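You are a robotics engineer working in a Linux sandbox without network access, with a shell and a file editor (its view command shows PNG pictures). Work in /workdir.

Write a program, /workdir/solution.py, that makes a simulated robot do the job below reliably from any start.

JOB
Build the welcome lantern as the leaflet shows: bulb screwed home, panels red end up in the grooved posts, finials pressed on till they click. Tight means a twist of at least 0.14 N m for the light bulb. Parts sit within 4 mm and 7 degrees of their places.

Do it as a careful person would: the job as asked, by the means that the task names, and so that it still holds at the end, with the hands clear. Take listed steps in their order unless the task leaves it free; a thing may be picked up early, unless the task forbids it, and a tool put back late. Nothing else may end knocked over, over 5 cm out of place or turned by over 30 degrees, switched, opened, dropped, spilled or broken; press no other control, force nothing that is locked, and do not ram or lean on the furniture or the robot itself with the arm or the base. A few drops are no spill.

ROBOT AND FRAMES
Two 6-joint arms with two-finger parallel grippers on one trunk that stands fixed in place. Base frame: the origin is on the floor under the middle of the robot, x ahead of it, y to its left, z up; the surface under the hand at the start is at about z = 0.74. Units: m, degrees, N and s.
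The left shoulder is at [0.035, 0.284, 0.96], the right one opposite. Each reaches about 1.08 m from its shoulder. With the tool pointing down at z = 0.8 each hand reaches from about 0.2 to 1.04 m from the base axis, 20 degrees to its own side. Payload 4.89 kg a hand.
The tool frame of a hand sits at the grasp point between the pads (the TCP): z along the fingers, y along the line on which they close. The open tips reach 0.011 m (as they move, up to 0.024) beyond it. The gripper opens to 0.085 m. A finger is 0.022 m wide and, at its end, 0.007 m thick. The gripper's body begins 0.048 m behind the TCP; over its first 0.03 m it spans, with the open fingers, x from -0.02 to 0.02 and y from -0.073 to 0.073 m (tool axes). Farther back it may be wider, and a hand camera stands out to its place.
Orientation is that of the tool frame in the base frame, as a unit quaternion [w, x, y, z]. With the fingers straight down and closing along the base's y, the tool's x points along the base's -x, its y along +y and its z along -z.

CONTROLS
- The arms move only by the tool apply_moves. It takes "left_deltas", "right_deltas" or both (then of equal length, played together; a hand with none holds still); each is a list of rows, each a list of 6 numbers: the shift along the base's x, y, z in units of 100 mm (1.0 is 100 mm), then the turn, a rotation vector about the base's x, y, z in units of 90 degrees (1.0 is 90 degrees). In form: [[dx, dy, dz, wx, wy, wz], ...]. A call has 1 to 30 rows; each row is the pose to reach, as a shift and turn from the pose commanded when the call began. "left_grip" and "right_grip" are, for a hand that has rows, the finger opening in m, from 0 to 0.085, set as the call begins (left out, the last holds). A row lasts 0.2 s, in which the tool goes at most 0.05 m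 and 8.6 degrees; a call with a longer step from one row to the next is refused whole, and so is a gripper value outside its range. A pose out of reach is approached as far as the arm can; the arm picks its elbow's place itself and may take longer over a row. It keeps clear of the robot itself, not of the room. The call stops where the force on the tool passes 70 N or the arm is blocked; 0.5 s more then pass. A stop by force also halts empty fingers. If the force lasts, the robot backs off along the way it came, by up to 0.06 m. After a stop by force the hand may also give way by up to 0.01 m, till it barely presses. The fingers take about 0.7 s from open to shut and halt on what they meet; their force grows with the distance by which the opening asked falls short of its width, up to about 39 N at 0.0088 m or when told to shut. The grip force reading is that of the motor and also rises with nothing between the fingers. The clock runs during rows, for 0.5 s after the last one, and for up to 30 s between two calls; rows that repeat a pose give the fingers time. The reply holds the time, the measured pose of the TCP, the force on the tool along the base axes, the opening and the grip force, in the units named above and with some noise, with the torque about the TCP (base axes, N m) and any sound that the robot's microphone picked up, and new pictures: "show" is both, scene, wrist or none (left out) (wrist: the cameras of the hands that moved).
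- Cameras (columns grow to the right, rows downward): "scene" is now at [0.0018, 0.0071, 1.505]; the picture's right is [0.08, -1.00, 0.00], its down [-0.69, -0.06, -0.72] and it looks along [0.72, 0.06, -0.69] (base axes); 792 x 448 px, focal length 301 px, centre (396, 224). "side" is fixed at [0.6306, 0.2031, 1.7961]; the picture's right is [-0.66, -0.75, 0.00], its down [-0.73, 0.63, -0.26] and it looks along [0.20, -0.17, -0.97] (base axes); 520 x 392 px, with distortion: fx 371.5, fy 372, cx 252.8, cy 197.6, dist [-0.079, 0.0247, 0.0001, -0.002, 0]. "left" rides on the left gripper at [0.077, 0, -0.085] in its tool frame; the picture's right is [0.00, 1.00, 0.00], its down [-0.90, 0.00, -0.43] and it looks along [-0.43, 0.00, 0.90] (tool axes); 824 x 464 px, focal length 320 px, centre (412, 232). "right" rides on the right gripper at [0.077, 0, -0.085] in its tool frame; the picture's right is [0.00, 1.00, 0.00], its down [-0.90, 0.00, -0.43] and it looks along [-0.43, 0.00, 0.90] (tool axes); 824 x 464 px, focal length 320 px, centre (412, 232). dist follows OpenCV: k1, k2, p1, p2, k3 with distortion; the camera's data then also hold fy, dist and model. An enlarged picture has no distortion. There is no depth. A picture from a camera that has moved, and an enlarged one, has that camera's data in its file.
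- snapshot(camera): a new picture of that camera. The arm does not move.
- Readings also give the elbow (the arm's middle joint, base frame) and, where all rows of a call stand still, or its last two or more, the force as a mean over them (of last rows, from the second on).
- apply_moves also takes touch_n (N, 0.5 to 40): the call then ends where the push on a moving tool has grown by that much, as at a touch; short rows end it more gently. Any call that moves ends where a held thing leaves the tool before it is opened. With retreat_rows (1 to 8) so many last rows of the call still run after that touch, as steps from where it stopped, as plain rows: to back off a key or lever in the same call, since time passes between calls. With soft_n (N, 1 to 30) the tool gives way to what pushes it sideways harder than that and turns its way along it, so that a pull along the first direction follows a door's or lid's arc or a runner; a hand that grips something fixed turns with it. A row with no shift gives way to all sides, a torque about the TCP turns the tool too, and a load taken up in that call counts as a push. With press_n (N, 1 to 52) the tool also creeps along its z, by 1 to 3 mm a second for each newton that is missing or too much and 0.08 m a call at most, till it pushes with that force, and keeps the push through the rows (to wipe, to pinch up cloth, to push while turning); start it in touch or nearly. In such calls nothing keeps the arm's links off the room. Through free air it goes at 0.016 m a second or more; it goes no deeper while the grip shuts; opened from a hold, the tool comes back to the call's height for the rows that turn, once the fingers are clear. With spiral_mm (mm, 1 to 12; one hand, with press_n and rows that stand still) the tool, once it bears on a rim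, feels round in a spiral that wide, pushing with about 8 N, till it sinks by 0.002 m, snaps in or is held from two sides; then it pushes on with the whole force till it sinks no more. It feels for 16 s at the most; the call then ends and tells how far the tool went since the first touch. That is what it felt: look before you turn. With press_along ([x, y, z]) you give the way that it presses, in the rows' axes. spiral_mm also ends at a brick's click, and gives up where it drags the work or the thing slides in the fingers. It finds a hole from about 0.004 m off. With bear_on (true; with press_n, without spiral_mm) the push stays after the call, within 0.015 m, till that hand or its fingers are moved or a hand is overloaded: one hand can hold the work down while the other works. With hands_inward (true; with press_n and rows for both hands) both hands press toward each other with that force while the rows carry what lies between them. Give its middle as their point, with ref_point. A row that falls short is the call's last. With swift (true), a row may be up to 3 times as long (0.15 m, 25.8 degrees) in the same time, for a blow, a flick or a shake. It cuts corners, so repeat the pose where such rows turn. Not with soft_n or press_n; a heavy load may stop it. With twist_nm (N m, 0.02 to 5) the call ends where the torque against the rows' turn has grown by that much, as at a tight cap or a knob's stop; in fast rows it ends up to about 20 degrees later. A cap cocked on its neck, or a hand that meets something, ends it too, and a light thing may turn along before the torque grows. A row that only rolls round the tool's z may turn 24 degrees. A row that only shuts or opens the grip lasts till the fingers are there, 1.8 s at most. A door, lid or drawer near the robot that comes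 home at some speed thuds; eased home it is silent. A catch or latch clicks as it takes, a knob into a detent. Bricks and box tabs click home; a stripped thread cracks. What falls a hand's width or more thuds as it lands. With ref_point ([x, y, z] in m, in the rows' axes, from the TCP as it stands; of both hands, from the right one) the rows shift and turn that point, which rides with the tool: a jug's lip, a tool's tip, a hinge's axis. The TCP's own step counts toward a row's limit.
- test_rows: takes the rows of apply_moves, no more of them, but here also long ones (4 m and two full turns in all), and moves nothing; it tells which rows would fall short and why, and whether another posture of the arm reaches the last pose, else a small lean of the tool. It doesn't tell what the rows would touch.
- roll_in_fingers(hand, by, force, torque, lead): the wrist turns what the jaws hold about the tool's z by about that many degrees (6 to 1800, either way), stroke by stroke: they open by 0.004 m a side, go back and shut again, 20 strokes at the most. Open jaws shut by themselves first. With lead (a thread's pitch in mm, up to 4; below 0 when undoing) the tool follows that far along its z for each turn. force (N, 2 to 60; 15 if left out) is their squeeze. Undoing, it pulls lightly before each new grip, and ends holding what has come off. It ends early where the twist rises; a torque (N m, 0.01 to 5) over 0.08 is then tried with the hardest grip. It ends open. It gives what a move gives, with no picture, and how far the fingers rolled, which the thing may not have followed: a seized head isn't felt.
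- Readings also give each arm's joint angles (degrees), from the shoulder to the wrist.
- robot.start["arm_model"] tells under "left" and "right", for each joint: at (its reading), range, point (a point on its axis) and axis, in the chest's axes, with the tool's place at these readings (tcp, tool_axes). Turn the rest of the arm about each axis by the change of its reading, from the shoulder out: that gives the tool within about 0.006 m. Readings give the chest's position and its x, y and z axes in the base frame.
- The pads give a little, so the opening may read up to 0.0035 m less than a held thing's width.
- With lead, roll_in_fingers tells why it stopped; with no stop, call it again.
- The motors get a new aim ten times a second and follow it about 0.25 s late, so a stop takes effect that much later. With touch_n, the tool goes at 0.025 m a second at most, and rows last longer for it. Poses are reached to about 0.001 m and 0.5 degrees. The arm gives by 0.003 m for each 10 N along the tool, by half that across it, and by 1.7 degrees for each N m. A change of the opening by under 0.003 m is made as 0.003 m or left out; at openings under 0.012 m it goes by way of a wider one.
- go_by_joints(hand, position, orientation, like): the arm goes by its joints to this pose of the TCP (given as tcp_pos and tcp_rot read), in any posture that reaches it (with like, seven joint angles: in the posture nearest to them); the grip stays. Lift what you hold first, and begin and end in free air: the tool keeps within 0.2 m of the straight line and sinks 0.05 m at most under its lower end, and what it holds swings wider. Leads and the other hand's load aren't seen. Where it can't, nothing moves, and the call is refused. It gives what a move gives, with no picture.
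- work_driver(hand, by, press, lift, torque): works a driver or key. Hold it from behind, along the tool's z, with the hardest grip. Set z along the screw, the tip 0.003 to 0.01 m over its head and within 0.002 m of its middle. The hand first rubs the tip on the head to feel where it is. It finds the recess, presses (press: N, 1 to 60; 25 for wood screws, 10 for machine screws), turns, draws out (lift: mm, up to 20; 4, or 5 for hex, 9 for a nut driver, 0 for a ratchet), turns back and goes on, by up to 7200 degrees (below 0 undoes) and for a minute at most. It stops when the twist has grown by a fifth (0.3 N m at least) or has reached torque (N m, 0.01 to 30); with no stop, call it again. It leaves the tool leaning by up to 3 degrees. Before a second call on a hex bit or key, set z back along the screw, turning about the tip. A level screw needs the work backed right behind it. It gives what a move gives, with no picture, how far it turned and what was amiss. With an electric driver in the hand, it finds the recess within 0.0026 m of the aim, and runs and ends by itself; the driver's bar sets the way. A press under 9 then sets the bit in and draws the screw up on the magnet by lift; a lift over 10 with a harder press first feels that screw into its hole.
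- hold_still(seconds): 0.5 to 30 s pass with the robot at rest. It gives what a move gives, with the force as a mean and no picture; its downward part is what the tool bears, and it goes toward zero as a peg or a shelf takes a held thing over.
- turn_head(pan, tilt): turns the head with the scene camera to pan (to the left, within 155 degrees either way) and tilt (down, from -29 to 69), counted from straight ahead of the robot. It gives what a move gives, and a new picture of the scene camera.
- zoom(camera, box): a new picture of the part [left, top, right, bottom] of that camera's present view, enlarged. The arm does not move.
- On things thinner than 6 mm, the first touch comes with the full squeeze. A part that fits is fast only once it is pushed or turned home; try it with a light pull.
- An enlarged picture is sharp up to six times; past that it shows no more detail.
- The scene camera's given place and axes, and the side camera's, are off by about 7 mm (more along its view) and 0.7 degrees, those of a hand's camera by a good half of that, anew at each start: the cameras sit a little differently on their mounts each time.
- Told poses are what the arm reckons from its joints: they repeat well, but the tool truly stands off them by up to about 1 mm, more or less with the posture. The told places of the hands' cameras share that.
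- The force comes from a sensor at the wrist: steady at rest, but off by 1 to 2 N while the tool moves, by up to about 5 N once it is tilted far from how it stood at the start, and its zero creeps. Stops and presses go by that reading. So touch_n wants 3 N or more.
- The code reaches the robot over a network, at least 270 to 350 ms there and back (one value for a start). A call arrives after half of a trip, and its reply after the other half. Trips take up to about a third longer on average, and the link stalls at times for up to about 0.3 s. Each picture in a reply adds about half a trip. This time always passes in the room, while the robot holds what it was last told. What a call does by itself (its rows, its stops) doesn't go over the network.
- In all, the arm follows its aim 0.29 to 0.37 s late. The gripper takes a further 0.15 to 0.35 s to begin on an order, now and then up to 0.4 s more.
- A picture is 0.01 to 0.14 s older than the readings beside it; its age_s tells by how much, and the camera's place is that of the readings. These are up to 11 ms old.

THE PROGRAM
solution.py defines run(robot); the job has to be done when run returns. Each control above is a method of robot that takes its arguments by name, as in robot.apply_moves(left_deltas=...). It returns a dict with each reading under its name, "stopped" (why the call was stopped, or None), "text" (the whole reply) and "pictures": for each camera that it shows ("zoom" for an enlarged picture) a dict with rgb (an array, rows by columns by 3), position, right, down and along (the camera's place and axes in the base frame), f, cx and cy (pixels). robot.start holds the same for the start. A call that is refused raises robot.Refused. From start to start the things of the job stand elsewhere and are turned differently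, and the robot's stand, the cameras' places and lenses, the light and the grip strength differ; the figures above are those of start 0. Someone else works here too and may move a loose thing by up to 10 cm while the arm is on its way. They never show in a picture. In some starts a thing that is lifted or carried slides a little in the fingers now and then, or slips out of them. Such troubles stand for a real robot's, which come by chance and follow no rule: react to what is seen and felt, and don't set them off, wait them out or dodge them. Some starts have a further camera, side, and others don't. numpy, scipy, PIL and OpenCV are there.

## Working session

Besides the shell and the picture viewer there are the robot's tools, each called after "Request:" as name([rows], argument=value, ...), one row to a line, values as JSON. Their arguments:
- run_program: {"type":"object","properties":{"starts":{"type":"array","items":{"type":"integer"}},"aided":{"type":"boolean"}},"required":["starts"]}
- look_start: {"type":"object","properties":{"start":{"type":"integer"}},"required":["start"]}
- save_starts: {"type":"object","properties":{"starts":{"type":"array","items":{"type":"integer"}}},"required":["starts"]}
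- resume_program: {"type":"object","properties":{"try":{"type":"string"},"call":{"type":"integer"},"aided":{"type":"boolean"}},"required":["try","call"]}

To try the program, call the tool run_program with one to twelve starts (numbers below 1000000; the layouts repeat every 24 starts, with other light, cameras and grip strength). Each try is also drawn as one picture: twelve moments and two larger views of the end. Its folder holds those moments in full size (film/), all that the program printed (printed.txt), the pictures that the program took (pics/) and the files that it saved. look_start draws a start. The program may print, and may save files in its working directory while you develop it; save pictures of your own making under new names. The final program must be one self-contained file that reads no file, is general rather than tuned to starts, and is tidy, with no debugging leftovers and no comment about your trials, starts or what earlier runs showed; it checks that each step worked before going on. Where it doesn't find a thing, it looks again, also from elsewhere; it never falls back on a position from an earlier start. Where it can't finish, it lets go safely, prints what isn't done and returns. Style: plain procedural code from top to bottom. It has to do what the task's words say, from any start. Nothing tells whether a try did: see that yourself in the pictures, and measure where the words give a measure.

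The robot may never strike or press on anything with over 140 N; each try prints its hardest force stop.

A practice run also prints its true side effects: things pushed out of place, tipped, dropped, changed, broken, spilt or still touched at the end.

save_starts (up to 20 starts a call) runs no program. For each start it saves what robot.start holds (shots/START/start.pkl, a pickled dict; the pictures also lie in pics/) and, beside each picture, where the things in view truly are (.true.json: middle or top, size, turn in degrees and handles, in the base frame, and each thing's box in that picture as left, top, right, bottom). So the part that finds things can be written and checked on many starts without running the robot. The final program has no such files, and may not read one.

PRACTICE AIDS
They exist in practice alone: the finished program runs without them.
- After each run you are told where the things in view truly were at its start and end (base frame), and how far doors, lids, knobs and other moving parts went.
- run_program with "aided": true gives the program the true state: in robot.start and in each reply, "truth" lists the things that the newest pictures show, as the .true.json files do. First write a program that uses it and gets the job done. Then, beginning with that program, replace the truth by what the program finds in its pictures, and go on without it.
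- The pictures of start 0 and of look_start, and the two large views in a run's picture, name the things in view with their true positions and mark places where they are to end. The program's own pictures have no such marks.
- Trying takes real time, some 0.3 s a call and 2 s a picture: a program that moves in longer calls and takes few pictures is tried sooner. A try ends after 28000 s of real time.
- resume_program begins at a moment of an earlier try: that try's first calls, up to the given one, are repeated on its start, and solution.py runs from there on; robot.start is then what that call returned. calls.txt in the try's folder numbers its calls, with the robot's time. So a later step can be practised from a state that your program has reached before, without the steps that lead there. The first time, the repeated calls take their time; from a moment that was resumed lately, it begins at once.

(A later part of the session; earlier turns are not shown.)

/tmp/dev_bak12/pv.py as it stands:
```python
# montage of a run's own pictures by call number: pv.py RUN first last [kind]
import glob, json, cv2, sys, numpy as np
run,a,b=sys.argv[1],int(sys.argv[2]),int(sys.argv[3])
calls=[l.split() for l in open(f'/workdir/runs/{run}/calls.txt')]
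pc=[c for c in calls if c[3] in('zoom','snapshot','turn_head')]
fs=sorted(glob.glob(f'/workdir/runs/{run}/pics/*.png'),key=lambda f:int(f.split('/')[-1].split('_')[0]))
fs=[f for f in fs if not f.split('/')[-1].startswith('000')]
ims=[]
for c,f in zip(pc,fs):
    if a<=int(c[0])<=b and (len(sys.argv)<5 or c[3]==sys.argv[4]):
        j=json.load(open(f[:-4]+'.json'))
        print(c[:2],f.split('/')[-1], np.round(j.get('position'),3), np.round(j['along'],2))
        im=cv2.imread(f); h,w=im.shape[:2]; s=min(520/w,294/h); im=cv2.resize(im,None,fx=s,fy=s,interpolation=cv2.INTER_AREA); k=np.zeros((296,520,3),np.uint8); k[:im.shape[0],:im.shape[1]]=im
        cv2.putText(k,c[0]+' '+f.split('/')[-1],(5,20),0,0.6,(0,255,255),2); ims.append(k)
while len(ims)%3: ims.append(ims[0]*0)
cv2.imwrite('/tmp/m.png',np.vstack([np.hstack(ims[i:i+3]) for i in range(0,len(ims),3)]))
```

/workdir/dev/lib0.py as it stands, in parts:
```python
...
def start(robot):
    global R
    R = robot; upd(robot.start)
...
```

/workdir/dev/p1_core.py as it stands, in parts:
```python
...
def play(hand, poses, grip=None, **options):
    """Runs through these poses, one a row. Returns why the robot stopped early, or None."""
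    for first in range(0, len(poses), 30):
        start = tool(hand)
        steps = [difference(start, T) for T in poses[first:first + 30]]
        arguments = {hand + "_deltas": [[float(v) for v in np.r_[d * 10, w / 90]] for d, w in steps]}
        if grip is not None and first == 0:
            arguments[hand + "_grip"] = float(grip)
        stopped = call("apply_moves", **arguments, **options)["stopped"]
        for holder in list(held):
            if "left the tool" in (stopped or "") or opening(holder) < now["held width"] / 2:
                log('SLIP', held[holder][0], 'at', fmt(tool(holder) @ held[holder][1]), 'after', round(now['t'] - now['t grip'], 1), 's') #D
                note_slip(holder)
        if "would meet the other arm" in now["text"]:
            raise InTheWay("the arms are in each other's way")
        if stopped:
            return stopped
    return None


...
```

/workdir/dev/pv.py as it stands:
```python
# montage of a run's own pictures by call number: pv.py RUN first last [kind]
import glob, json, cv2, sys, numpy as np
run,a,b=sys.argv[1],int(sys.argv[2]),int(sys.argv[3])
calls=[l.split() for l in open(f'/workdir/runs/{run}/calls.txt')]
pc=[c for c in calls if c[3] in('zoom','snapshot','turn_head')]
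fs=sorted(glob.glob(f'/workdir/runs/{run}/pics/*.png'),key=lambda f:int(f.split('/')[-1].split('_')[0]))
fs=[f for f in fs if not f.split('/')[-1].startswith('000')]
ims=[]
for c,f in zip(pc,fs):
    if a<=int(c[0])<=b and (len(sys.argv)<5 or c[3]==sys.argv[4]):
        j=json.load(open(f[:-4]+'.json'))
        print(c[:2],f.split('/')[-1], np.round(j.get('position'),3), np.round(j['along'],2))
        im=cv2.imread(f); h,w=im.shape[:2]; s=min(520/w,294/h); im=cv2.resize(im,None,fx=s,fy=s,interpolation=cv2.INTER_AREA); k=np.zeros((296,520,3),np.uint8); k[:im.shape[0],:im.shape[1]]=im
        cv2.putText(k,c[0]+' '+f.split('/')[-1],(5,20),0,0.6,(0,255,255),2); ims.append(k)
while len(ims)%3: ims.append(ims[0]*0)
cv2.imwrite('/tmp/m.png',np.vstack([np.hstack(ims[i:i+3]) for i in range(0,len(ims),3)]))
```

View /tmp/m.png

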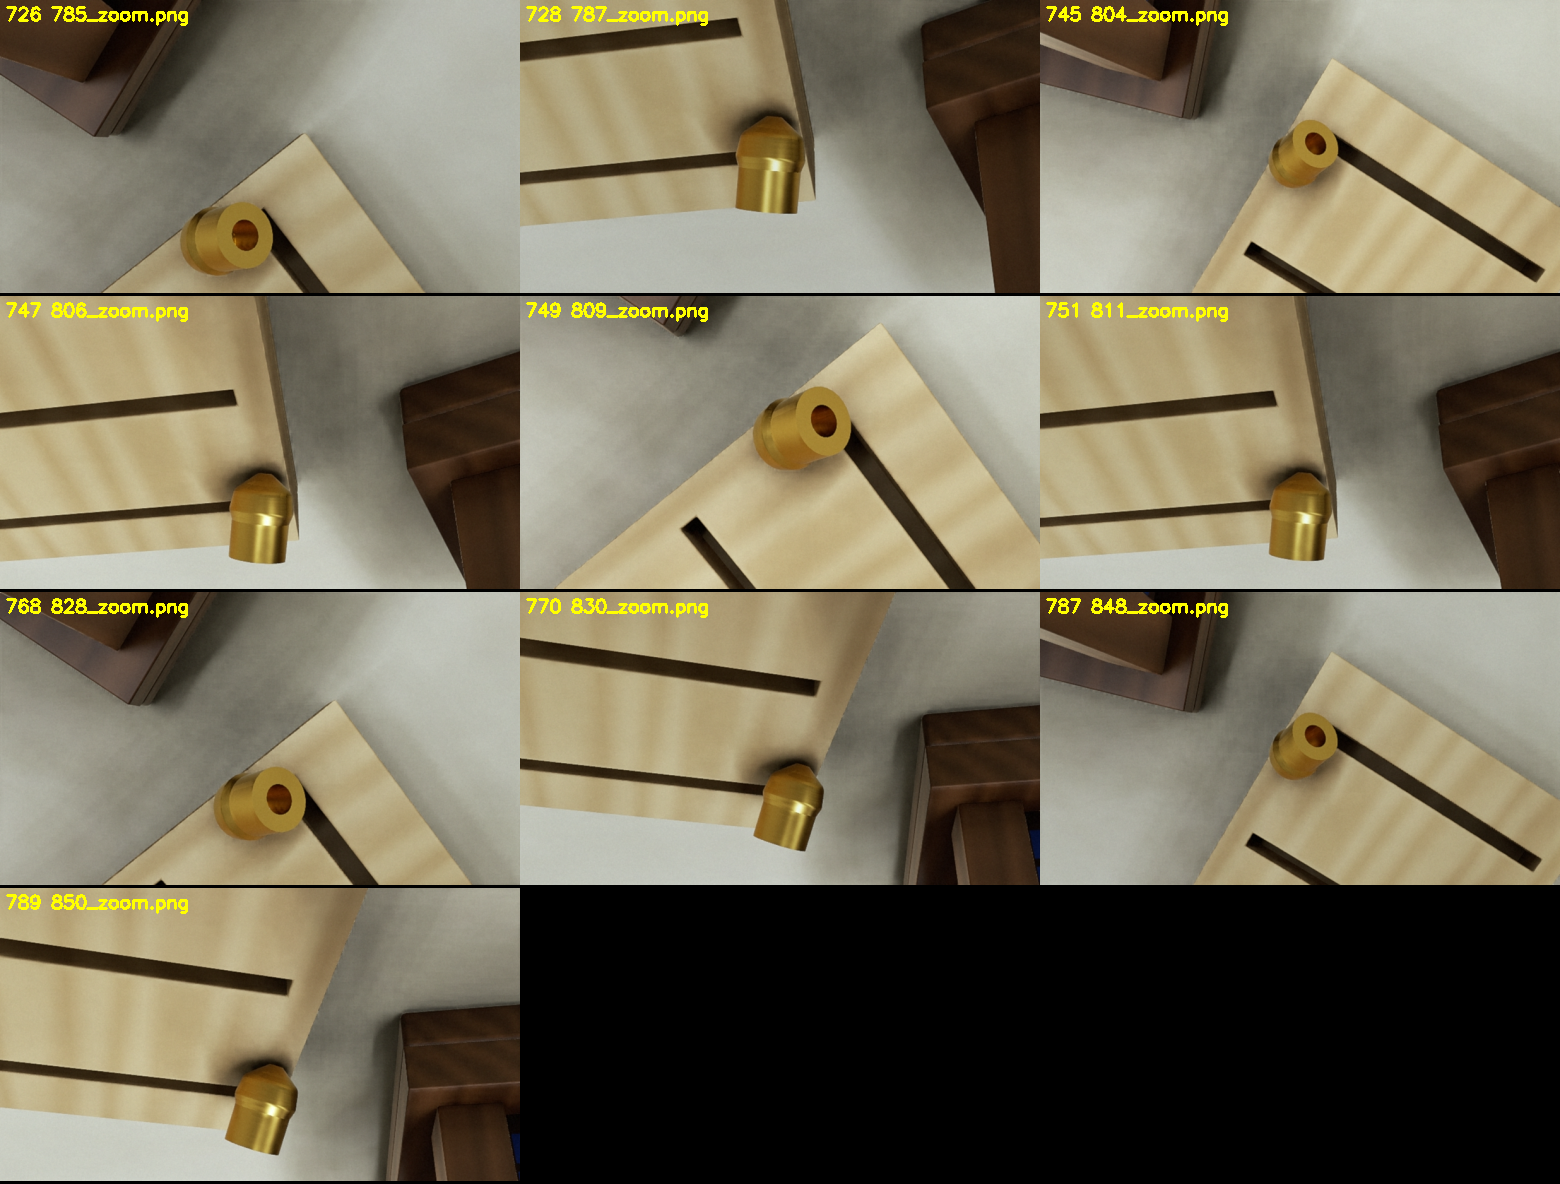

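```bash
cd /workdir && awk 'NR>=180 && NR<=206' runs/069_start274/calls.txt | tr '\n' ';' | sed 's/apply_moves/m/g; s/ s / /g'; echo; python3 dev/pv.py 069_start274 184 226 | tail -15; cat dev/p4_finding.py
```

```text
180 562.0 m;181 564.3 m;182 564.6 zoom;183 565.1 zoom;184 569.9 m;185 574.6 m;186 574.9 zoom;187 578.6 m;188 578.9 zoom;189 585.2 m;190 585.5 zoom;191 588.0 m;192 590.1 m;193 591.5 m;194 592.9 m;195 594.2 m;196 596.4 m;197 598.8 m;198 601.0 m;199 605.7 m;200 610.0 m;201 611.3 m;202 613.7 m;203 616.0 m;204 620.0 m;205 623.6 m;206 623.9 snapshot;
['186', '574.9'] 221_zoom.png [0.891 0.313 1.108] [-0.    0.22 -0.98]
['188', '578.9'] 223_zoom.png [0.749 0.148 1.001] [ 0.58  0.69 -0.44]
['190', '585.5'] 226_zoom.png [0.88  0.391 1.018] [ 0.06 -0.43 -0.9 ]
['206', '623.9'] 243_left.png [0.582 0.381 1.211] [ 0.43 -0.   -0.9 ]
['208', '630.1'] 245_left.png [0.927 0.318 1.184] [-0.01 -0.28 -0.96]
['210', '636.4'] 247_left.png [0.607 0.082 1.219] [ 0.43 -0.   -0.9 ]
['213', '645.5'] 250_right.png [ 0.623 -0.42   1.212] [ 0.43 -0.   -0.9 ]
['215', '651.8'] 253_right.png [ 0.946 -0.359  1.187] [-0.02  0.28 -0.96]
['217', '658.0'] 255_right.png [ 0.62  -0.089  1.227] [ 0.43 -0.   -0.9 ]
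['220', '684.1'] 258_zoom.png [0.636 0.332 1.017] [ 0.19 -0.11 -0.98]
['222', '691.1'] 261_zoom.png [0.772 0.17  0.917] [-0.57  0.69 -0.45]
['225', '701.7'] 264_zoom.png [0.583 0.257 0.914] [ 0.2   0.26 -0.94]


# ---------------------------------------------------------------- finding things by their colours

def border(a, b, z, n=6):
    corners = oblong(a, b, z)
    return np.vstack([np.linspace(p, q, n, endpoint=False) for p, q in zip(corners, np.roll(corners, -1, 0))])


def ball(radius, z=0.0):
    return np.vstack([circle(radius * np.cos(a), z + radius * np.sin(a), n=n) for a, n in ((-0.8, 5), (0, 8), (0.8, 5))])


# What marks each kind: colours that are (weight above zero) or are not to be seen at points of its own frame, in mm.
MARKS = {
    "leaflet": [("paper", 1, lattice([0], np.linspace(-200, 200, 11), [10, 60, 120])),
                ("paper", -0.5, lattice([0], np.linspace(-200, 200, 11), [-10])),
                ("paper", -0.5, lattice([0], [-222, 222], [10, 60, 120])),
                ("dark", 1, np.vstack([lattice([0], [-124, -82, 82, 124], [28, 56]), lattice([0], [145, 165], [132, 205])])),
                ("dark", -1, np.vstack([lattice([0], [-150, -56, 0, 56, 150], [20, 60]),
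                                        lattice([0], [-103, 103], [100, 150])]))],
    "base": [("wood", 0.5, border(68, 68, -2)), ("wood", 0.5, border(32, 32, -2, 3)), ("wood", -0.5, border(88, 88, -8))],
    "frame": [("wood", 0.5, border(69, 69, -2)), ("wood", 0.5, border(48, 48, -2)),
              ("wood", -0.3, border(85, 85, -4)), ("wood", -0.3, border(28, 28, -4, 3))],
    "spacer": [("pine", 1, lattice(np.linspace(-30, 30, 7), [-3, 3], [5]))],
    "post rack": [("pine", 0.7, border(28, 118, 20, 8)), ("wood", 0.4, lattice([0], np.arange(-100, 101, 10), [70, 130])),
                  ("pine", -0.5, border(46, 136, 12, 8))],
    "panel rack": [("silk", 0.6, lattice([-35, 0, 35], [-75, -25, 25, 75], [115, 50])), ("pine", 0.6, border(54, 94, 22, 8)),
                   ("pine", -0.5, border(71, 111, 10, 8))],
    "post": [("wood", 0.8, lattice([-6, 6], [-6, 6], np.linspace(-124, -6, 8))),
             ("pine", 0.3, np.vstack([lattice([-4, 4], [-4, 4], [-139]), lattice([0], [0], [7, 12])])),
             ("wood", -0.3, lattice([-18, 18], [-18, 18], np.linspace(-120, -10, 5)))],
    "panel": [("red", 0.5, lattice([-38, -15, 15, 38], [0], [-12, -32, -44])),
              ("blue", 0.5, lattice([-38, -15, 15, 38], [0], [-56, -80, -102]))],
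    "ring": [("brass", 1, np.vstack([circle(21, z, n=12) for z in (3, 11)])),
             ("brass", -0.4, circle(37, 7)), ("brass", -0.2, circle(4, 9, n=4))],
    "bulb": [("white", 1, np.vstack([ball(13), circle(5, -22, n=4)])), ("white", -0.7, ball(34))],
    "finial": [("brass", 1, np.vstack([circle(4, z, n=4) for z in (4, 12, 19)])), ("brass", -0.7, ball(25, 12))],
}
# The colours that each kind shows somewhere.
OWN_COLOURS = {"base": "wood", "frame": "wood", "post": "wood pine", "panel": "wood red blue silk", "ring": "brass pine",
               "finial": "brass pine", "bulb": "white", "post rack": "wood pine", "panel rack": "wood pine",
               "spacer": "wood pine", "leaflet": "wood pine brass white red blue silk"}
SILK_CORNERS = oblong(41.7, 56.85, 0, 0, -64.15)[:, [0, 2, 1]] / 1000
PLAN = np.stack(np.meshgrid(np.arange(0.46, 1.25, 0.004), np.arange(-0.8, 0.8, 0.004), [TABLE], indexing="ij"), -1)[:, :, 0]
# Places of the left tool from which its camera sees the table: x, y, z, yaw, tilt, roll. The right ones mirror them.
LOOKOUTS = [(0.7, 0.42, 1.15, 0, 0, 0), (0.92, 0.26, 1.09, -10, 22, 140), (0.72, 0.1, 1.15, 0, 0, 0)]
LARGE_THINGS = ["base", "frame", "panel rack", "post rack"]
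NAMES = ["leaflet", *LARGE_THINGS, "ring"] + [
    f"{kind} {k}" for kind in ("panel", "post", "finial") for k in (1, 2, 3, 4)] + ["bulb"]
chance = np.random.default_rng(1)


def robot_mask(view):
    """One where the view is not blocked by the robot itself."""
    mask = np.ones(view["rgb"].shape[:2], np.float32)
    depths = apply(inv(view["pose"]), view["robot"][:, :3])
    for pixel, depth, radius in zip(project(view, view["robot"][:, :3]), depths, view["robot"][:, 3]):
        if depth[2] > radius + 0.02:
            size = view["f"] * (radius + 0.003) * np.linalg.norm(depth) / depth[2] ** 2
            cv2.circle(mask, tuple(int(v) for v in pixel), int(size), 0, -1)
    return mask


def against_table(view):
    """Log ratios of the picture's red, green and blue to the table's. Where the table burns out, glare takes its tint."""
    logs = np.log((view["tone"] ** 2 + 8) / 263)
    pixels = project(view, PLAN[38:135:2, 60:340:2])
    bare = sample(logs, pixels)[sample(view["free"], pixels, cv2.BORDER_CONSTANT) > 0.99]
    lit, sound = np.percentile(bare[:, 1], 35), bare[bare.max(1) < -0.03]
    tint = np.median(sound[sound[:, 1] >= min(lit, np.percentile(sound[:, 1], 85))], 0)
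    table = tint - tint[1] + np.median(bare[bare[:, 1] >= lit, 1])
    ratios = logs - table
    return ratios + rise(logs, -0.04, -0.015) * rise(table, -0.09, -0.06) * (ratios.max(2, keepdims=True) - ratios)


def sort_colours(view):
    """Adds maps of the parts' colours to a view. They are judged against the colour of the table."""
    view["free"] = robot_mask(view)
    view["claimed"] = {}
    view["glare"] = rise(view["tone"][..., 1:].max(2) ** 2, 242, 250).astype(np.float16)
    r, g, b = against_table(view).transpose(2, 0, 1)
    redness, yellowness = r - g, g - b
    red, blue = rise(redness, 0.5, 0.8), rise(-yellowness, 0.15, 0.35)
    plain = rise(g, -0.35, -0.2) * rise(yellowness, -0.05, -0.02) * rise(-yellowness, -0.1, -0.06) * view["free"]
    sums = cv2.blur(cv2.blur(np.dstack([g * plain, yellowness * plain, plain]), (51, 51)), (51, 51))
    smooth = cv2.GaussianBlur(yellowness, (0, 0), 1.5)
    brighter, whiter = g - sums[..., 0] / (sums[..., 2] + 0.01), sums[..., 1] / (sums[..., 2] + 0.01) - smooth
    view["colours"] = {
        "table": rise(g, -0.4, -0.25) * rise(-abs(redness), -0.06, -0.04) * rise(-abs(yellowness), -0.06, -0.04),
        "wood": rise(redness, 0.08, 0.14) * rise(-g, 0.2, 0.35) * rise(1.6 * redness - yellowness, -0.05, 0.03) * (1 - red),
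        "pine": rise(yellowness, 0.07, 0.13) * rise(g, -0.7, -0.45) * rise(yellowness - redness, -0.02, 0.04),
        "brass": rise(yellowness - 1.4 * np.maximum(redness, 0), 0.04, 0.16),
        "paper": rise(-smooth, 0.012, 0.04) * rise(g, -0.2, -0.05),
        "white": rise(whiter, 0.01, 0.03) * rise(brighter, -0.12, 0.02),
        "dark": rise(-g, 0.4, 0.7), "red": red, "blue": blue, "silk": np.maximum(np.maximum(red, blue), rise(-g, 1.3, 1.8)),
    }
    view["colours"] = {colour: (image * view["free"]).astype(np.float16) for colour, image in view["colours"].items()}
    return view


def cover(view, faces):
    """A mask of where these faces lie in the view."""
    mask = np.zeros(view["free"].shape, np.uint8)
    for face in np.clip(project(view, faces), -5000, 5000).round().astype(np.int32):
        cv2.fillConvexPoly(mask, face, 1)
    return mask


def claim(view, mask, colours):
    """Notes that a part of the view shows something known, which accounts for these colours."""
    view["free"] = view["free"] * (1 - mask)
    view["claimed"].update({colour: mask | view["claimed"].get(colour, 0) for colour in colours.split()})


def blank_out(views, name, T):
    kind = kind_of(name)
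    for view in views:
        mask = cover(view, apply(T, (BARE_BASE if kind == "base" else SHAPES[kind])["faces"]))
        claim(view, cv2.dilate(mask, np.ones((5, 5), np.uint8)), OWN_COLOURS[kind])


def blank_out_room(view):
    """Sets aside what the view shows beyond the table's edges."""
    spots = onto_level(view, np.indices(view["free"].shape)[::-1].transpose(1, 2, 0), TABLE)
    on_table = sample(now["table top"], (spots - PLAN[0, 0])[..., 1::-1] / 0.004 + 0.5, cv2.BORDER_CONSTANT) > 0.5
    claim(view, (~on_table).astype(np.uint8), "wood pine brass white")


def votes(views, colour):
    """For each view, where it shows the colour unaccounted for, and where it has a say. Glare hides the light colours."""
    ballots = []
    for view in views:
        image = view["colours"][colour].astype(np.float32)
        before = rise(image, 0.75, 1) * (1 - view["free"]) * (1 - view["claimed"].get(colour, 0))
        dazzled = view["glare"] * (1 - image) * (colour in ("paper", "white", "brass"))
        ballots.append((view, np.dstack([image * view["free"] + before, (1 - dazzled) * view["free"] + before])))
    return ballots


def evidence(ballots, points):
    """How clearly the views show a colour at these points."""
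    total = sum(sample(image, project(view, points), cv2.BORDER_CONSTANT) for view, image in ballots)
    return (total[..., 0] + 0.15) / (total[..., 1] + 0.6)


def likeness(kind, views):
    """A function that tells, for poses, how well a thing of this kind there would explain the colours."""
    ballots = {colour: votes(views, colour) for colour in {mark[0] for mark in MARKS[kind]}}
    return lambda poses: sum(weight * evidence(ballots[colour], placed(poses, points / 1000)).mean(1)
                             for colour, weight, points in MARKS[kind])


def improve(kind, merit, poses, spread, rounds=14):
    """A random search that starts from the best of these poses; spread gives its first steps (shift, turn)."""
    centre = np.array(BULK[kind][0][0])
    for k in range(rounds):
        parents = poses[np.argsort(-merit(poses))[:max(3, 30 - 3 * k)]]
        poses = np.repeat(parents, 240 // len(parents), 0)
        steps = chance.normal(size=(len(poses), 6)) * spread * 0.82 ** k
        centres = placed(poses, centre[None])[:, 0] + steps[:, :3]
        poses[:, :3, :3] = Rotation.from_rotvec(steps[:, 3:], degrees=True).as_matrix() @ poses[:, :3, :3]
        poses[:, :3, 3] = centres - poses[:, :3, :3] @ centre
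        poses = np.concatenate([parents, poses])
    merits = merit(poses)
    return poses[merits.argmax()], merits.max()


def hot_spots(kind, colour, views, heights, count):
    """The points over the table, at one of these heights, where a colour of this kind is densest."""
    size = np.median(BULK[kind][0][1])
    ballots = votes(views, colour)
    density = [(evidence(ballots, PLAN + h * Z) - 0.25) * now["table top"] for h in heights]
    density = np.array([cv2.GaussianBlur(np.maximum(d, 0), (0, 0), size * 150) for d in density])
    spots = []
    for _ in range(count):
        level, row, column = np.unravel_index(density.argmax(), density.shape)
        spots.append(PLAN[row, column] + heights[level] * Z)
        density[:, np.linalg.norm(PLAN - PLAN[row, column], axis=2) < size + 0.03] = 0
    return spots


def seats(kind):
    """The poses in which the racks and the lantern may hold a part."""
    poses = [things["base"] @ T for _, T in free_places(kind)] if kind in PLACES and now.get("turn") == kind else []
    if kind == "post":
        poses += [things["post rack"] @ shift(0, y, 0.152) for y in (-0.1, -0.05, 0, 0.05, 0.1)]
    if kind == "panel":
        poses += [things["panel rack"] @ shift(0, y, 0.133) for y in (-0.075, -0.025, 0.025, 0.075)]
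    return poses


def vacant(kind, T):
    return all(np.linalg.norm(middle(name, U) - middle(kind, T)) > 0.015
               for name, U in things.items() if kind_of(name) == kind)


def unsteadiness(kind, poses):
    """How far poses are from ones in which a thing could rest: it sinks into others, or lacks support on one side."""
    def gaps(points):
        return np.minimum(distance_to_things(points), distance_to_table(points))

    core = np.vstack([points for _, weight, points in MARKS[kind] if weight > 0]) / 1000
    skin = placed(poses, extent(kind, UPRIGHT))
    outward = (skin - placed(poses, middle(kind, UPRIGHT)[None])) @ circle(1, 0, n=6).T
    lacking = (gaps(skin)[..., None] + np.maximum(-outward, 0)).min(1).max(1)
    return 0.6 * rise(-gaps(placed(poses, core[::len(core) // 12])), 0.001, 0.006).mean(1) + 0.2 * rise(lacking, 0.004, 0.04)


def stray_poses(kind, views, merit):
    """Poses that explain the colours well, at any height and slant, with their merits."""
    size = np.median(BULK[kind][0][1])
    for colour, marks in {colour: points / 1000 for colour, weight, points in MARKS[kind] if weight > 0}.items():
        spots = hot_spots(kind, colour, views, np.arange(0.01, 0.2, 0.012), 3)
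        for spot, rest in itertools.product(spots, [RESTING[kind][0], UPRIGHT, None]):
            poses = np.tile(UPRIGHT, (900, 1, 1))
            poses[:, :3, :3] = Rotation.random(900, chance).as_matrix() if rest is None else (
                Rotation.from_euler("z", chance.uniform(0, 2 * np.pi, (900, 1))).as_matrix() @ rest[:3, :3])
            poses = at(spot - placed(poses, marks)[np.arange(900), chance.integers(len(marks), size=900)], poses)
            tilt = 12 * (rest is None)
            T, value = improve(kind, merit, poses, np.array([size / 6 + 0.006] * 3 + [tilt, tilt, 12]), 16)
            yield T, value - (0.05 if rest is None else 0.025), True


def silk_poses(view):
    """Poses of the panels whose silk the view shows whole, worked out from its four corners."""
    silk = cv2.erode((view["colours"]["red"] + view["colours"]["blue"] > 0.5).astype(np.uint8), np.ones((3, 3)))
    patches = [c for c in cv2.findContours(silk, cv2.RETR_EXTERNAL, cv2.CHAIN_APPROX_NONE)[0] if cv2.contourArea(c) > 1200]
    for patch in patches:
        corners = cv2.approxPolyN(patch, 4).reshape(4, 2)
        for first in range(4) if cv2.contourArea(patch) > 0.85 * cv2.contourArea(corners) else ():
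            pixels = np.roll(corners, first, 0) + 0.5
            _, turned, place = cv2.solvePnP(SILK_CORNERS, (pixels - view["centre"]) / view["f"], np.eye(3), None,
                                            flags=cv2.SOLVEPNP_IPPE)
            T = view["pose"] @ shift(*place[:, 0]) @ turn(turned[:, 0], np.degrees(1))
            if abs(project(view, apply(T, SILK_CORNERS)) - pixels).max() < 4:
                yield T


def candidates(kind, views, anyhow):
    """Likely poses of a thing, best first, as (pose, merit, whether it rests otherwise than in a seat or on the table)."""
    colours = likeness(kind, views)

    def merit(poses):
        return colours(poses) - np.concatenate([unsteadiness(kind, poses[k:k + 90]) for k in range(0, len(poses), 90)])

    level = np.array([np.median(BULK[kind][0][1]) / 4 + 0.003] * 2 + [0, 0, 0, 8])
    found = [(T, colours(T[None])[0] + 0.05, False) for T in seats(kind) if vacant(kind, T)]
    colour, _, marks = MARKS[kind][0]
    for rank, rest in enumerate(RESTING[kind][:1] if kind == "frame" and not anyhow else RESTING[kind]):
        for spot in hot_spots(kind, colour, views, [apply(rest, marks[0] / 1000)[2]], 7 if kind == "finial" else 5):
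            T, value = improve(kind, merit, np.array([shift(*spot[:2], TABLE) @ S @ rest for S in SPINS]), level)
            found.append((T, value - 0.03 * rank, False))
    if kind == "leaflet":
        anywhere = [shift(*spot) @ RESTING[kind][0] for spot in PLAN[::4, ::6][now["table top"][::4, ::6] > 0]]
        found.append((*improve(kind, colours, np.array(anywhere), level), False))
    if anyhow:
        found += stray_poses(kind, views, merit)
    if anyhow and kind == "panel":
        found += [(T, colours(T[None])[0] + 0.2, True) for view in views for T in silk_poses(view) if vacant(kind, T)]
    return sorted(found, key=lambda f: -f[1])


def find(name, views, anyhow):
    """The likeliest pose of a thing, or None. For large things and lost ones the edges have a say beside the colours."""
    kind = kind_of(name)
    found = [(T, merit, askew) for T, merit, askew in candidates(kind, views, anyhow)
             if merit > (0.27 if anyhow else 0.35) and not overlaps_mounted(name, T)]
    if not found or not anyhow and kind not in LARGE_THINGS:
        if found: log('  found', name, fmt(found[0][0]), 'merit %.2f' % found[0][1], nearest_truth(name, found[0][0], views)) #D
        return found[0][0] if found else None
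    sights, tested, best = [dict(view, around=scenery()) for view in views], [], (-1, None)
    for T, merit, askew in found:
        if any(apart(T, U)[0] < 0.006 and lean(inv(T) @ U) < 7 for U in tested):
            continue
        tested.append(T)
        spread = (0.004, 0.004, 0.004 * askew, 4 * askew, 4 * askew, 4)
        T, share = best_fit(name, lookalikes(name, T, askew), sights, UPRIGHT, spread, (X, Y), 0.008, 10)
        doubts = sum(np.linalg.norm(middle(name, T) - middle(other, U)) < 0.006
                     for other, U in doubted if kind_of(other) == kind)
        log('    cand', name, fmt(T), 'merit %.2f share %.2f' % (merit, share), doubts, nearest_truth(name, T, views)) #D
        if not overlaps_mounted(name, T):
            best = max(best, (merit + share - 0.1 * doubts, T), key=lambda b: b[0])
        if len(tested) == (6 if anyhow else 1):
            break
    if best[1] is not None: log('  found', name, fmt(best[1]), 'score %.2f' % best[0], nearest_truth(name, best[1], views)) #D
    return best[1]


def find_table(views):
    """Finds the table's front edge as a straight step in brightness, and the table's top behind it by its colour."""
    strip, steps = PLAN[:65, 75:325], 0
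    for view in views:
        pixels = project(view, strip)
        tone, seen = np.log(sample(view["tone"], pixels).sum(2)), sample(view["free"], pixels, cv2.BORDER_CONSTANT) > 0.99
        steps = steps + np.minimum(abs(tone[2:] - tone[:-2]), 0.12) * (seen[2:] & seen[:-2])
    front = strip[1 + cv2.GaussianBlur(steps, (0, 0), 12, sigmaY=1).argmax(0), np.arange(strip.shape[1])]
    x, slope = least_squares(lambda v: v[0] + v[1] * front[:, 1] - front[:, 0], [np.median(front[:, 0]), 0],
                             loss="cauchy", f_scale=0.004).x
    now["table"] = shift(x, 0, TABLE) @ turn(Z, -np.degrees(np.arctan(slope)))
    top = ((evidence(votes(views, "table"), PLAN) > 0.4) & (inland(PLAN) > 0)).astype(np.uint8)
    labels, stats = cv2.connectedComponentsWithStats(cv2.morphologyEx(top, cv2.MORPH_OPEN, np.ones((3, 3))))[1:3]
    hull = cv2.convexHull(np.argwhere(labels == 1 + stats[1:, cv2.CC_STAT_AREA].argmax())[:, ::-1].astype(np.int32))
    now["table top"] = cv2.erode(cv2.fillConvexPoly(np.zeros(top.shape, np.float32), hull, 1), np.ones((1, 13)))


def enter(views, name, T):
    things[name] = T
    blank_out(views, name, T)


def sorted_views(views):
    """Copies of the views with their colours sorted, and with all that is known blanked out."""
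    views = [sort_colours(dict(view, pose=view["told"] @ mount_error[view["hand"]])) for view in views]
    if "leaflet" not in things:
        find_table(views)
    else:
        for view in views:
            blank_out_room(view)
    for name, T in things.items():
        blank_out(views, name, T)
    return views


def locate(views, names, anyhow=()):
    """Finds in the views those of the named things that are not known. Those named in anyhow may lie in any way."""
    views = sorted_views(views)
    for name in names:
        if name in things:
            continue
        kind = kind_of(name)
        T = find(name, views, name in anyhow)
        if T is None and kind not in PLACES:
            raise Trouble(f"the {kind} is not to be seen")
        if T is None:
            continue
        if kind.endswith("rack") and not mounted:
            things[name], part = T, kind_of(name[:-4])
            poses = np.array(seats(part))
            for k, index in enumerate(np.argsort(-likeness(part, views)(poses))[:4]):
                enter(views, f"{part} {k + 1}", poses[index])
                log('  seat', part, fmt(poses[index]), nearest_truth(part, poses[index], views)) #D
        enter(views, name, T)
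        if kind == "frame" and "spacer" not in things:
            poses = at((*T[:2, 3], TABLE), T) @ QUARTERS[:2]
            log('  spacer', likeness('spacer', views)(poses).round(2)) #D
            enter(views, "spacer", poses[likeness("spacer", views)(poses).argmax()])
        if kind == "leaflet":
            local = apply(inv(T), PLAN)
            now["table top"] *= (local[..., 0] < 0) | (abs(local[..., 1]) > 0.26)


def look_round(again):
    """Pictures of the whole table from both hands; when it is done again, from somewhat other places."""
    views = []
    for hand, side in SIDE.items():
        park(OTHER[hand])
        for x, y, z, yaw, tilt, roll in LOOKOUTS:
            spot = np.array([x, y * side, z]) + again * chance.uniform((-0.05, -0.06, -0.03), (0, 0.06, 0))
            travel(hand, at(spot, pointing(yaw * side, tilt) @ turn(Z, roll * side)), 0.085)
            views.append(take_picture(hand))
            keepview(views[-1], 'survey') #D
            views[-1]['truth'] = now.get('truth') #D
        park(hand)
    return views
```

View /tmp/m.png

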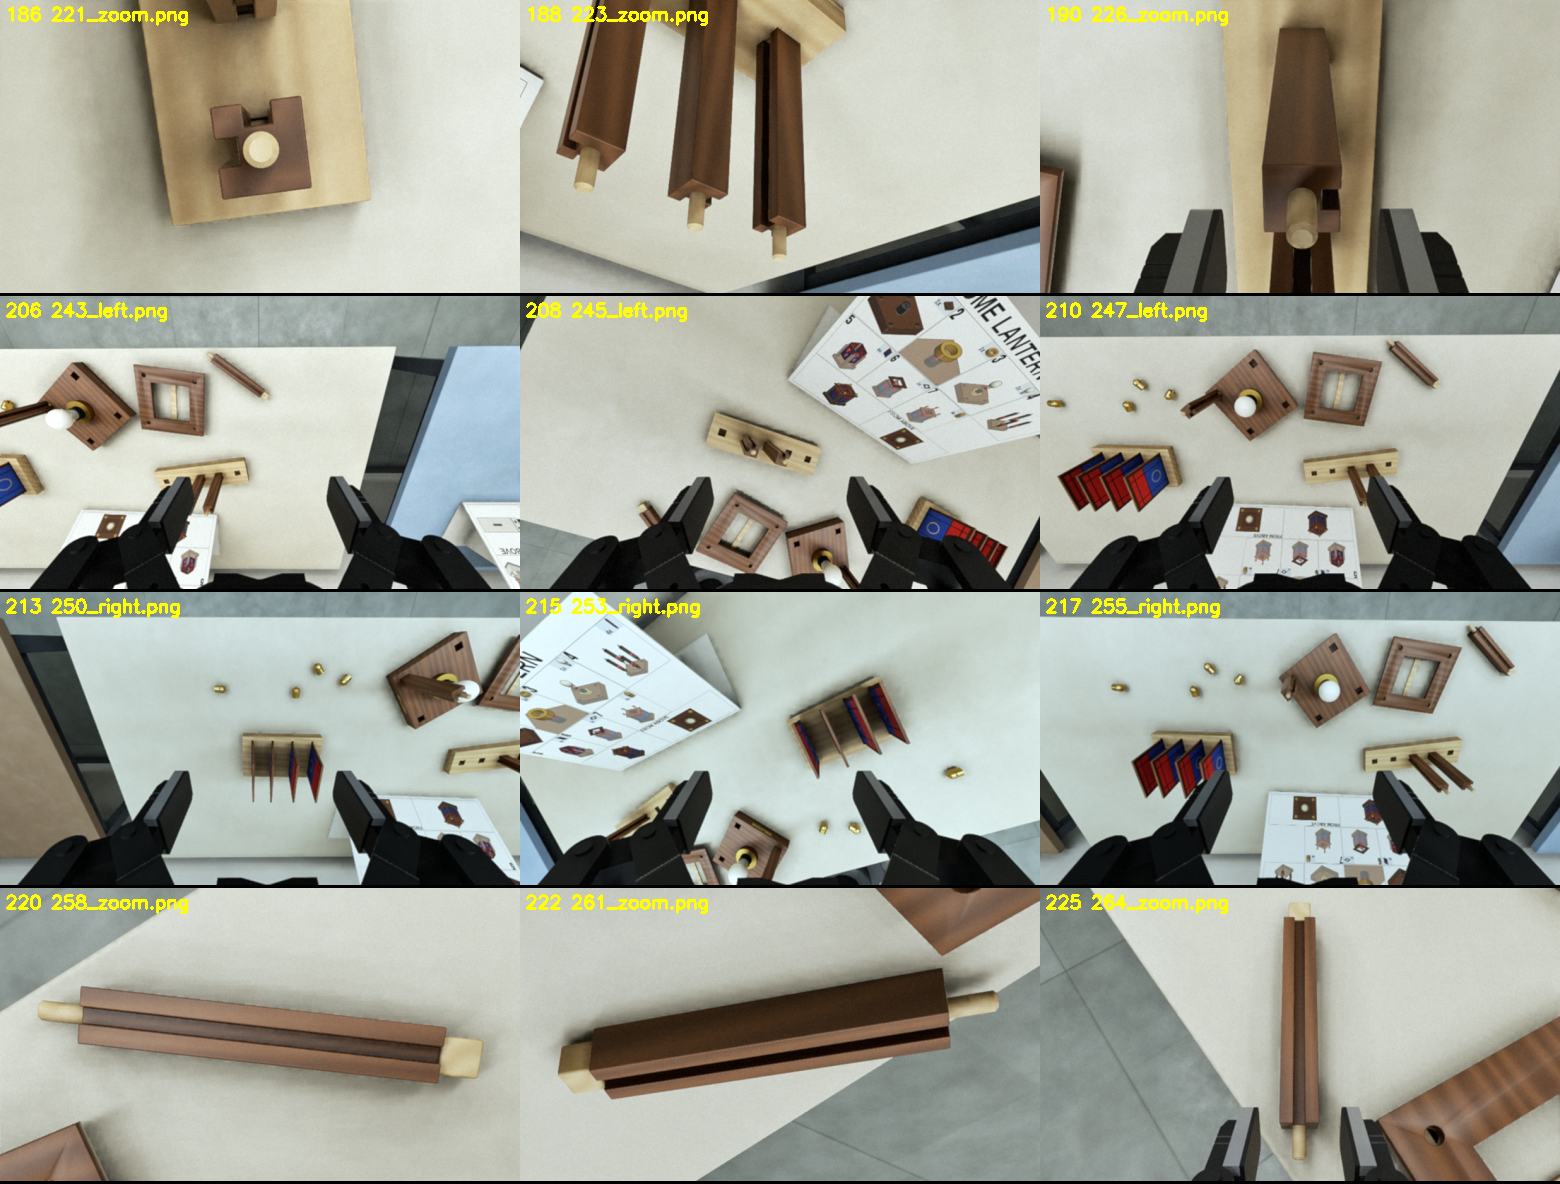

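```bash
cd /workdir && cat > solution.py <<'E'
def run(robot):
    print("\n".join(l[:330] for l in robot.start["text"].split("\n") if not l.startswith(("right", "chest", "head"))))
    robot.zoom(camera="scene", box=[200, 110, 480, 290])
    robot.snapshot(camera="left")
E
```

```text
(no output)
```

Request:
resume_program(try="069_start274", call=199, aided=true)

```text
start 274: the program ran to its end; ended at 607 s after 2 calls; force stops 0; side effects: wl post1 is still touched; picture: runs/070_start274/film.png
truly, at the start (base frame, m): lantern base middle [0.809, -0.04, 0.768], turned 32.0 degrees; brass ring middle [0.787, -0.195, 0.747], turned -36.0 degrees; grooved post middle [0.89, 0.315, 0.828], turned -83.0 degrees; silk panel middle [0.899, -0.292, 0.809], turned -1.0 degrees; grooved post middle [0.897, 0.266, 0.828], turned 7.0 degrees; silk panel middle [0.898, -0.342, 0.809], turned -1.0 degrees; grooved post middle [0.903, 0.216, 0.828], turned -83.0 degrees; silk panel middle [0.897, -0.392, 0.809], turned -1.0 degrees; grooved post middle [0.909, 0.167, 0.828], turned 97.0 degrees; silk panel middle [0.896, -0.436, 0.809], turned -1.0 degrees; top frame middle [0.695, 0.172, 0.758], turned -98.0 degrees; light bulb middle [0.988, 0.041, 0.756], turned 79.0 degrees; brass finial middle [0.667, -0.014, 0.749], turned 76.0 degrees; brass finial middle [0.704, -0.229, 0.749], turned 139.0 degrees; brass finial middle [0.678, -0.292, 0.749], turned 38.0 degrees; brass finial middle [0.723, -0.508, 0.749], turned -94.0 degrees
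truly, at the end (base frame, m): lantern base middle [0.71, -0.03, 0.768], turned 37.0 degrees; brass ring middle [0.71, -0.03, 0.777], turned -50.0 degrees; grooved post middle [0.644, -0.022, 0.851], turned -52.0 degrees; silk panel middle [0.899, -0.292, 0.809], turned -1.0 degrees; grooved post middle [0.894, 0.266, 0.828], turned 8.0 degrees; silk panel middle [0.898, -0.342, 0.809], turned -1.0 degrees; grooved post middle [0.901, 0.217, 0.828], turned -82.0 degrees; silk panel middle [0.897, -0.392, 0.809], turned -1.0 degrees; grooved post middle [0.699, -0.106, 0.836], turned 37.0 degrees; silk panel middle [0.896, -0.436, 0.809], turned -1.0 degrees; top frame middle [0.695, 0.172, 0.758], turned -98.0 degrees; light bulb middle [0.71, -0.03, 0.815], turned -167.0 degrees; brass finial middle [0.729, -0.336, 0.749], turned 73.0 degrees; brass finial middle [0.704, -0.229, 0.749], turned 139.0 degrees; brass finial middle [0.678, -0.292, 0.749], turned 38.0 degrees; brass finial middle [0.723, -0.508, 0.749], turned -94.0 degrees
t: 605.7
left_tcp_pos: [0.6339, -0.0194, 0.935]
left_tcp_rot: [0.002, 0.446, 0.895, -0.001]
left_force: [-1.5, 0.0, 20.8]
left_torque: [-0.02, -0.01, -0.01]
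left_width: 0.0205
left_grip_force: 33.0
left_joint angles: [26.7, 34.5, 0.0, 75.4, 110.2, 89.9, -26.3]
left_elbow: [0.2721, 0.3051, 1.31]
left joints allow a turn about the tool's z of: [140.0, -200.0]
```

Request:
resume_program(try="069_start274", call=200, aided=true)

```text
start 274: the program ran to its end; ended at 611 s after 2 calls; force stops 1, the hardest at 70 N; side effects: wl post1 is still touched; picture: runs/071_start274/film.png
truly, at the start (base frame, m): lantern base middle [0.809, -0.04, 0.768], turned 32.0 degrees; brass ring middle [0.787, -0.195, 0.747], turned -36.0 degrees; grooved post middle [0.89, 0.315, 0.828], turned -83.0 degrees; silk panel middle [0.899, -0.292, 0.809], turned -1.0 degrees; grooved post middle [0.897, 0.266, 0.828], turned 7.0 degrees; silk panel middle [0.898, -0.342, 0.809], turned -1.0 degrees; grooved post middle [0.903, 0.216, 0.828], turned -83.0 degrees; silk panel middle [0.897, -0.392, 0.809], turned -1.0 degrees; grooved post middle [0.909, 0.167, 0.828], turned 97.0 degrees; silk panel middle [0.896, -0.436, 0.809], turned -1.0 degrees; top frame middle [0.695, 0.172, 0.758], turned -98.0 degrees; light bulb middle [0.988, 0.041, 0.756], turned 79.0 degrees; brass finial middle [0.667, -0.014, 0.749], turned 76.0 degrees; brass finial middle [0.704, -0.229, 0.749], turned 139.0 degrees; brass finial middle [0.678, -0.292, 0.749], turned 38.0 degrees; brass finial middle [0.723, -0.508, 0.749], turned -94.0 degrees
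truly, at the end (base frame, m): lantern base middle [0.71, -0.03, 0.768], turned 37.0 degrees; brass ring middle [0.71, -0.03, 0.777], turned -50.0 degrees; grooved post middle [0.708, 0.359, 0.821], turned 9.0 degrees; silk panel middle [0.899, -0.292, 0.809], turned -1.0 degrees; grooved post middle [0.894, 0.266, 0.828], turned 8.0 degrees; silk panel middle [0.898, -0.342, 0.809], turned -1.0 degrees; grooved post middle [0.901, 0.217, 0.828], turned -82.0 degrees; silk panel middle [0.897, -0.392, 0.809], turned -1.0 degrees; grooved post middle [0.699, -0.106, 0.836], turned 37.0 degrees; silk panel middle [0.896, -0.436, 0.809], turned -1.0 degrees; top frame middle [0.695, 0.172, 0.758], turned -98.0 degrees; light bulb middle [0.71, -0.03, 0.815], turned -167.0 degrees; brass finial middle [0.729, -0.336, 0.749], turned 73.0 degrees; brass finial middle [0.704, -0.229, 0.749], turned 139.0 degrees; brass finial middle [0.678, -0.292, 0.749], turned 38.0 degrees; brass finial middle [0.723, -0.508, 0.749], turned -94.0 degrees
t: 610.0
left_tcp_pos: [0.7006, 0.3509, 0.9045]
left_tcp_rot: [-0.004, -0.073, 0.997, 0.001]
left_force: [-0.7, 0.1, 0.4]
left_torque: [-0.02, -0.03, 0.01]
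left_width: 0.0205
left_grip_force: 33.0
left_joint angles: [-5.8, 26.7, 0.0, 92.7, 118.9, 90.1, 2.6]
left_elbow: [0.2501, 0.4321, 1.34]
left joints allow a turn about the tool's z of: [170.0, -170.0]
stops so far: 1, the hardest at 70 N
stopped in row 17 (left hand): the force on the tool passed its limit at 70 N (the readings are from after the stop); the commanded pose is now the measured one
```

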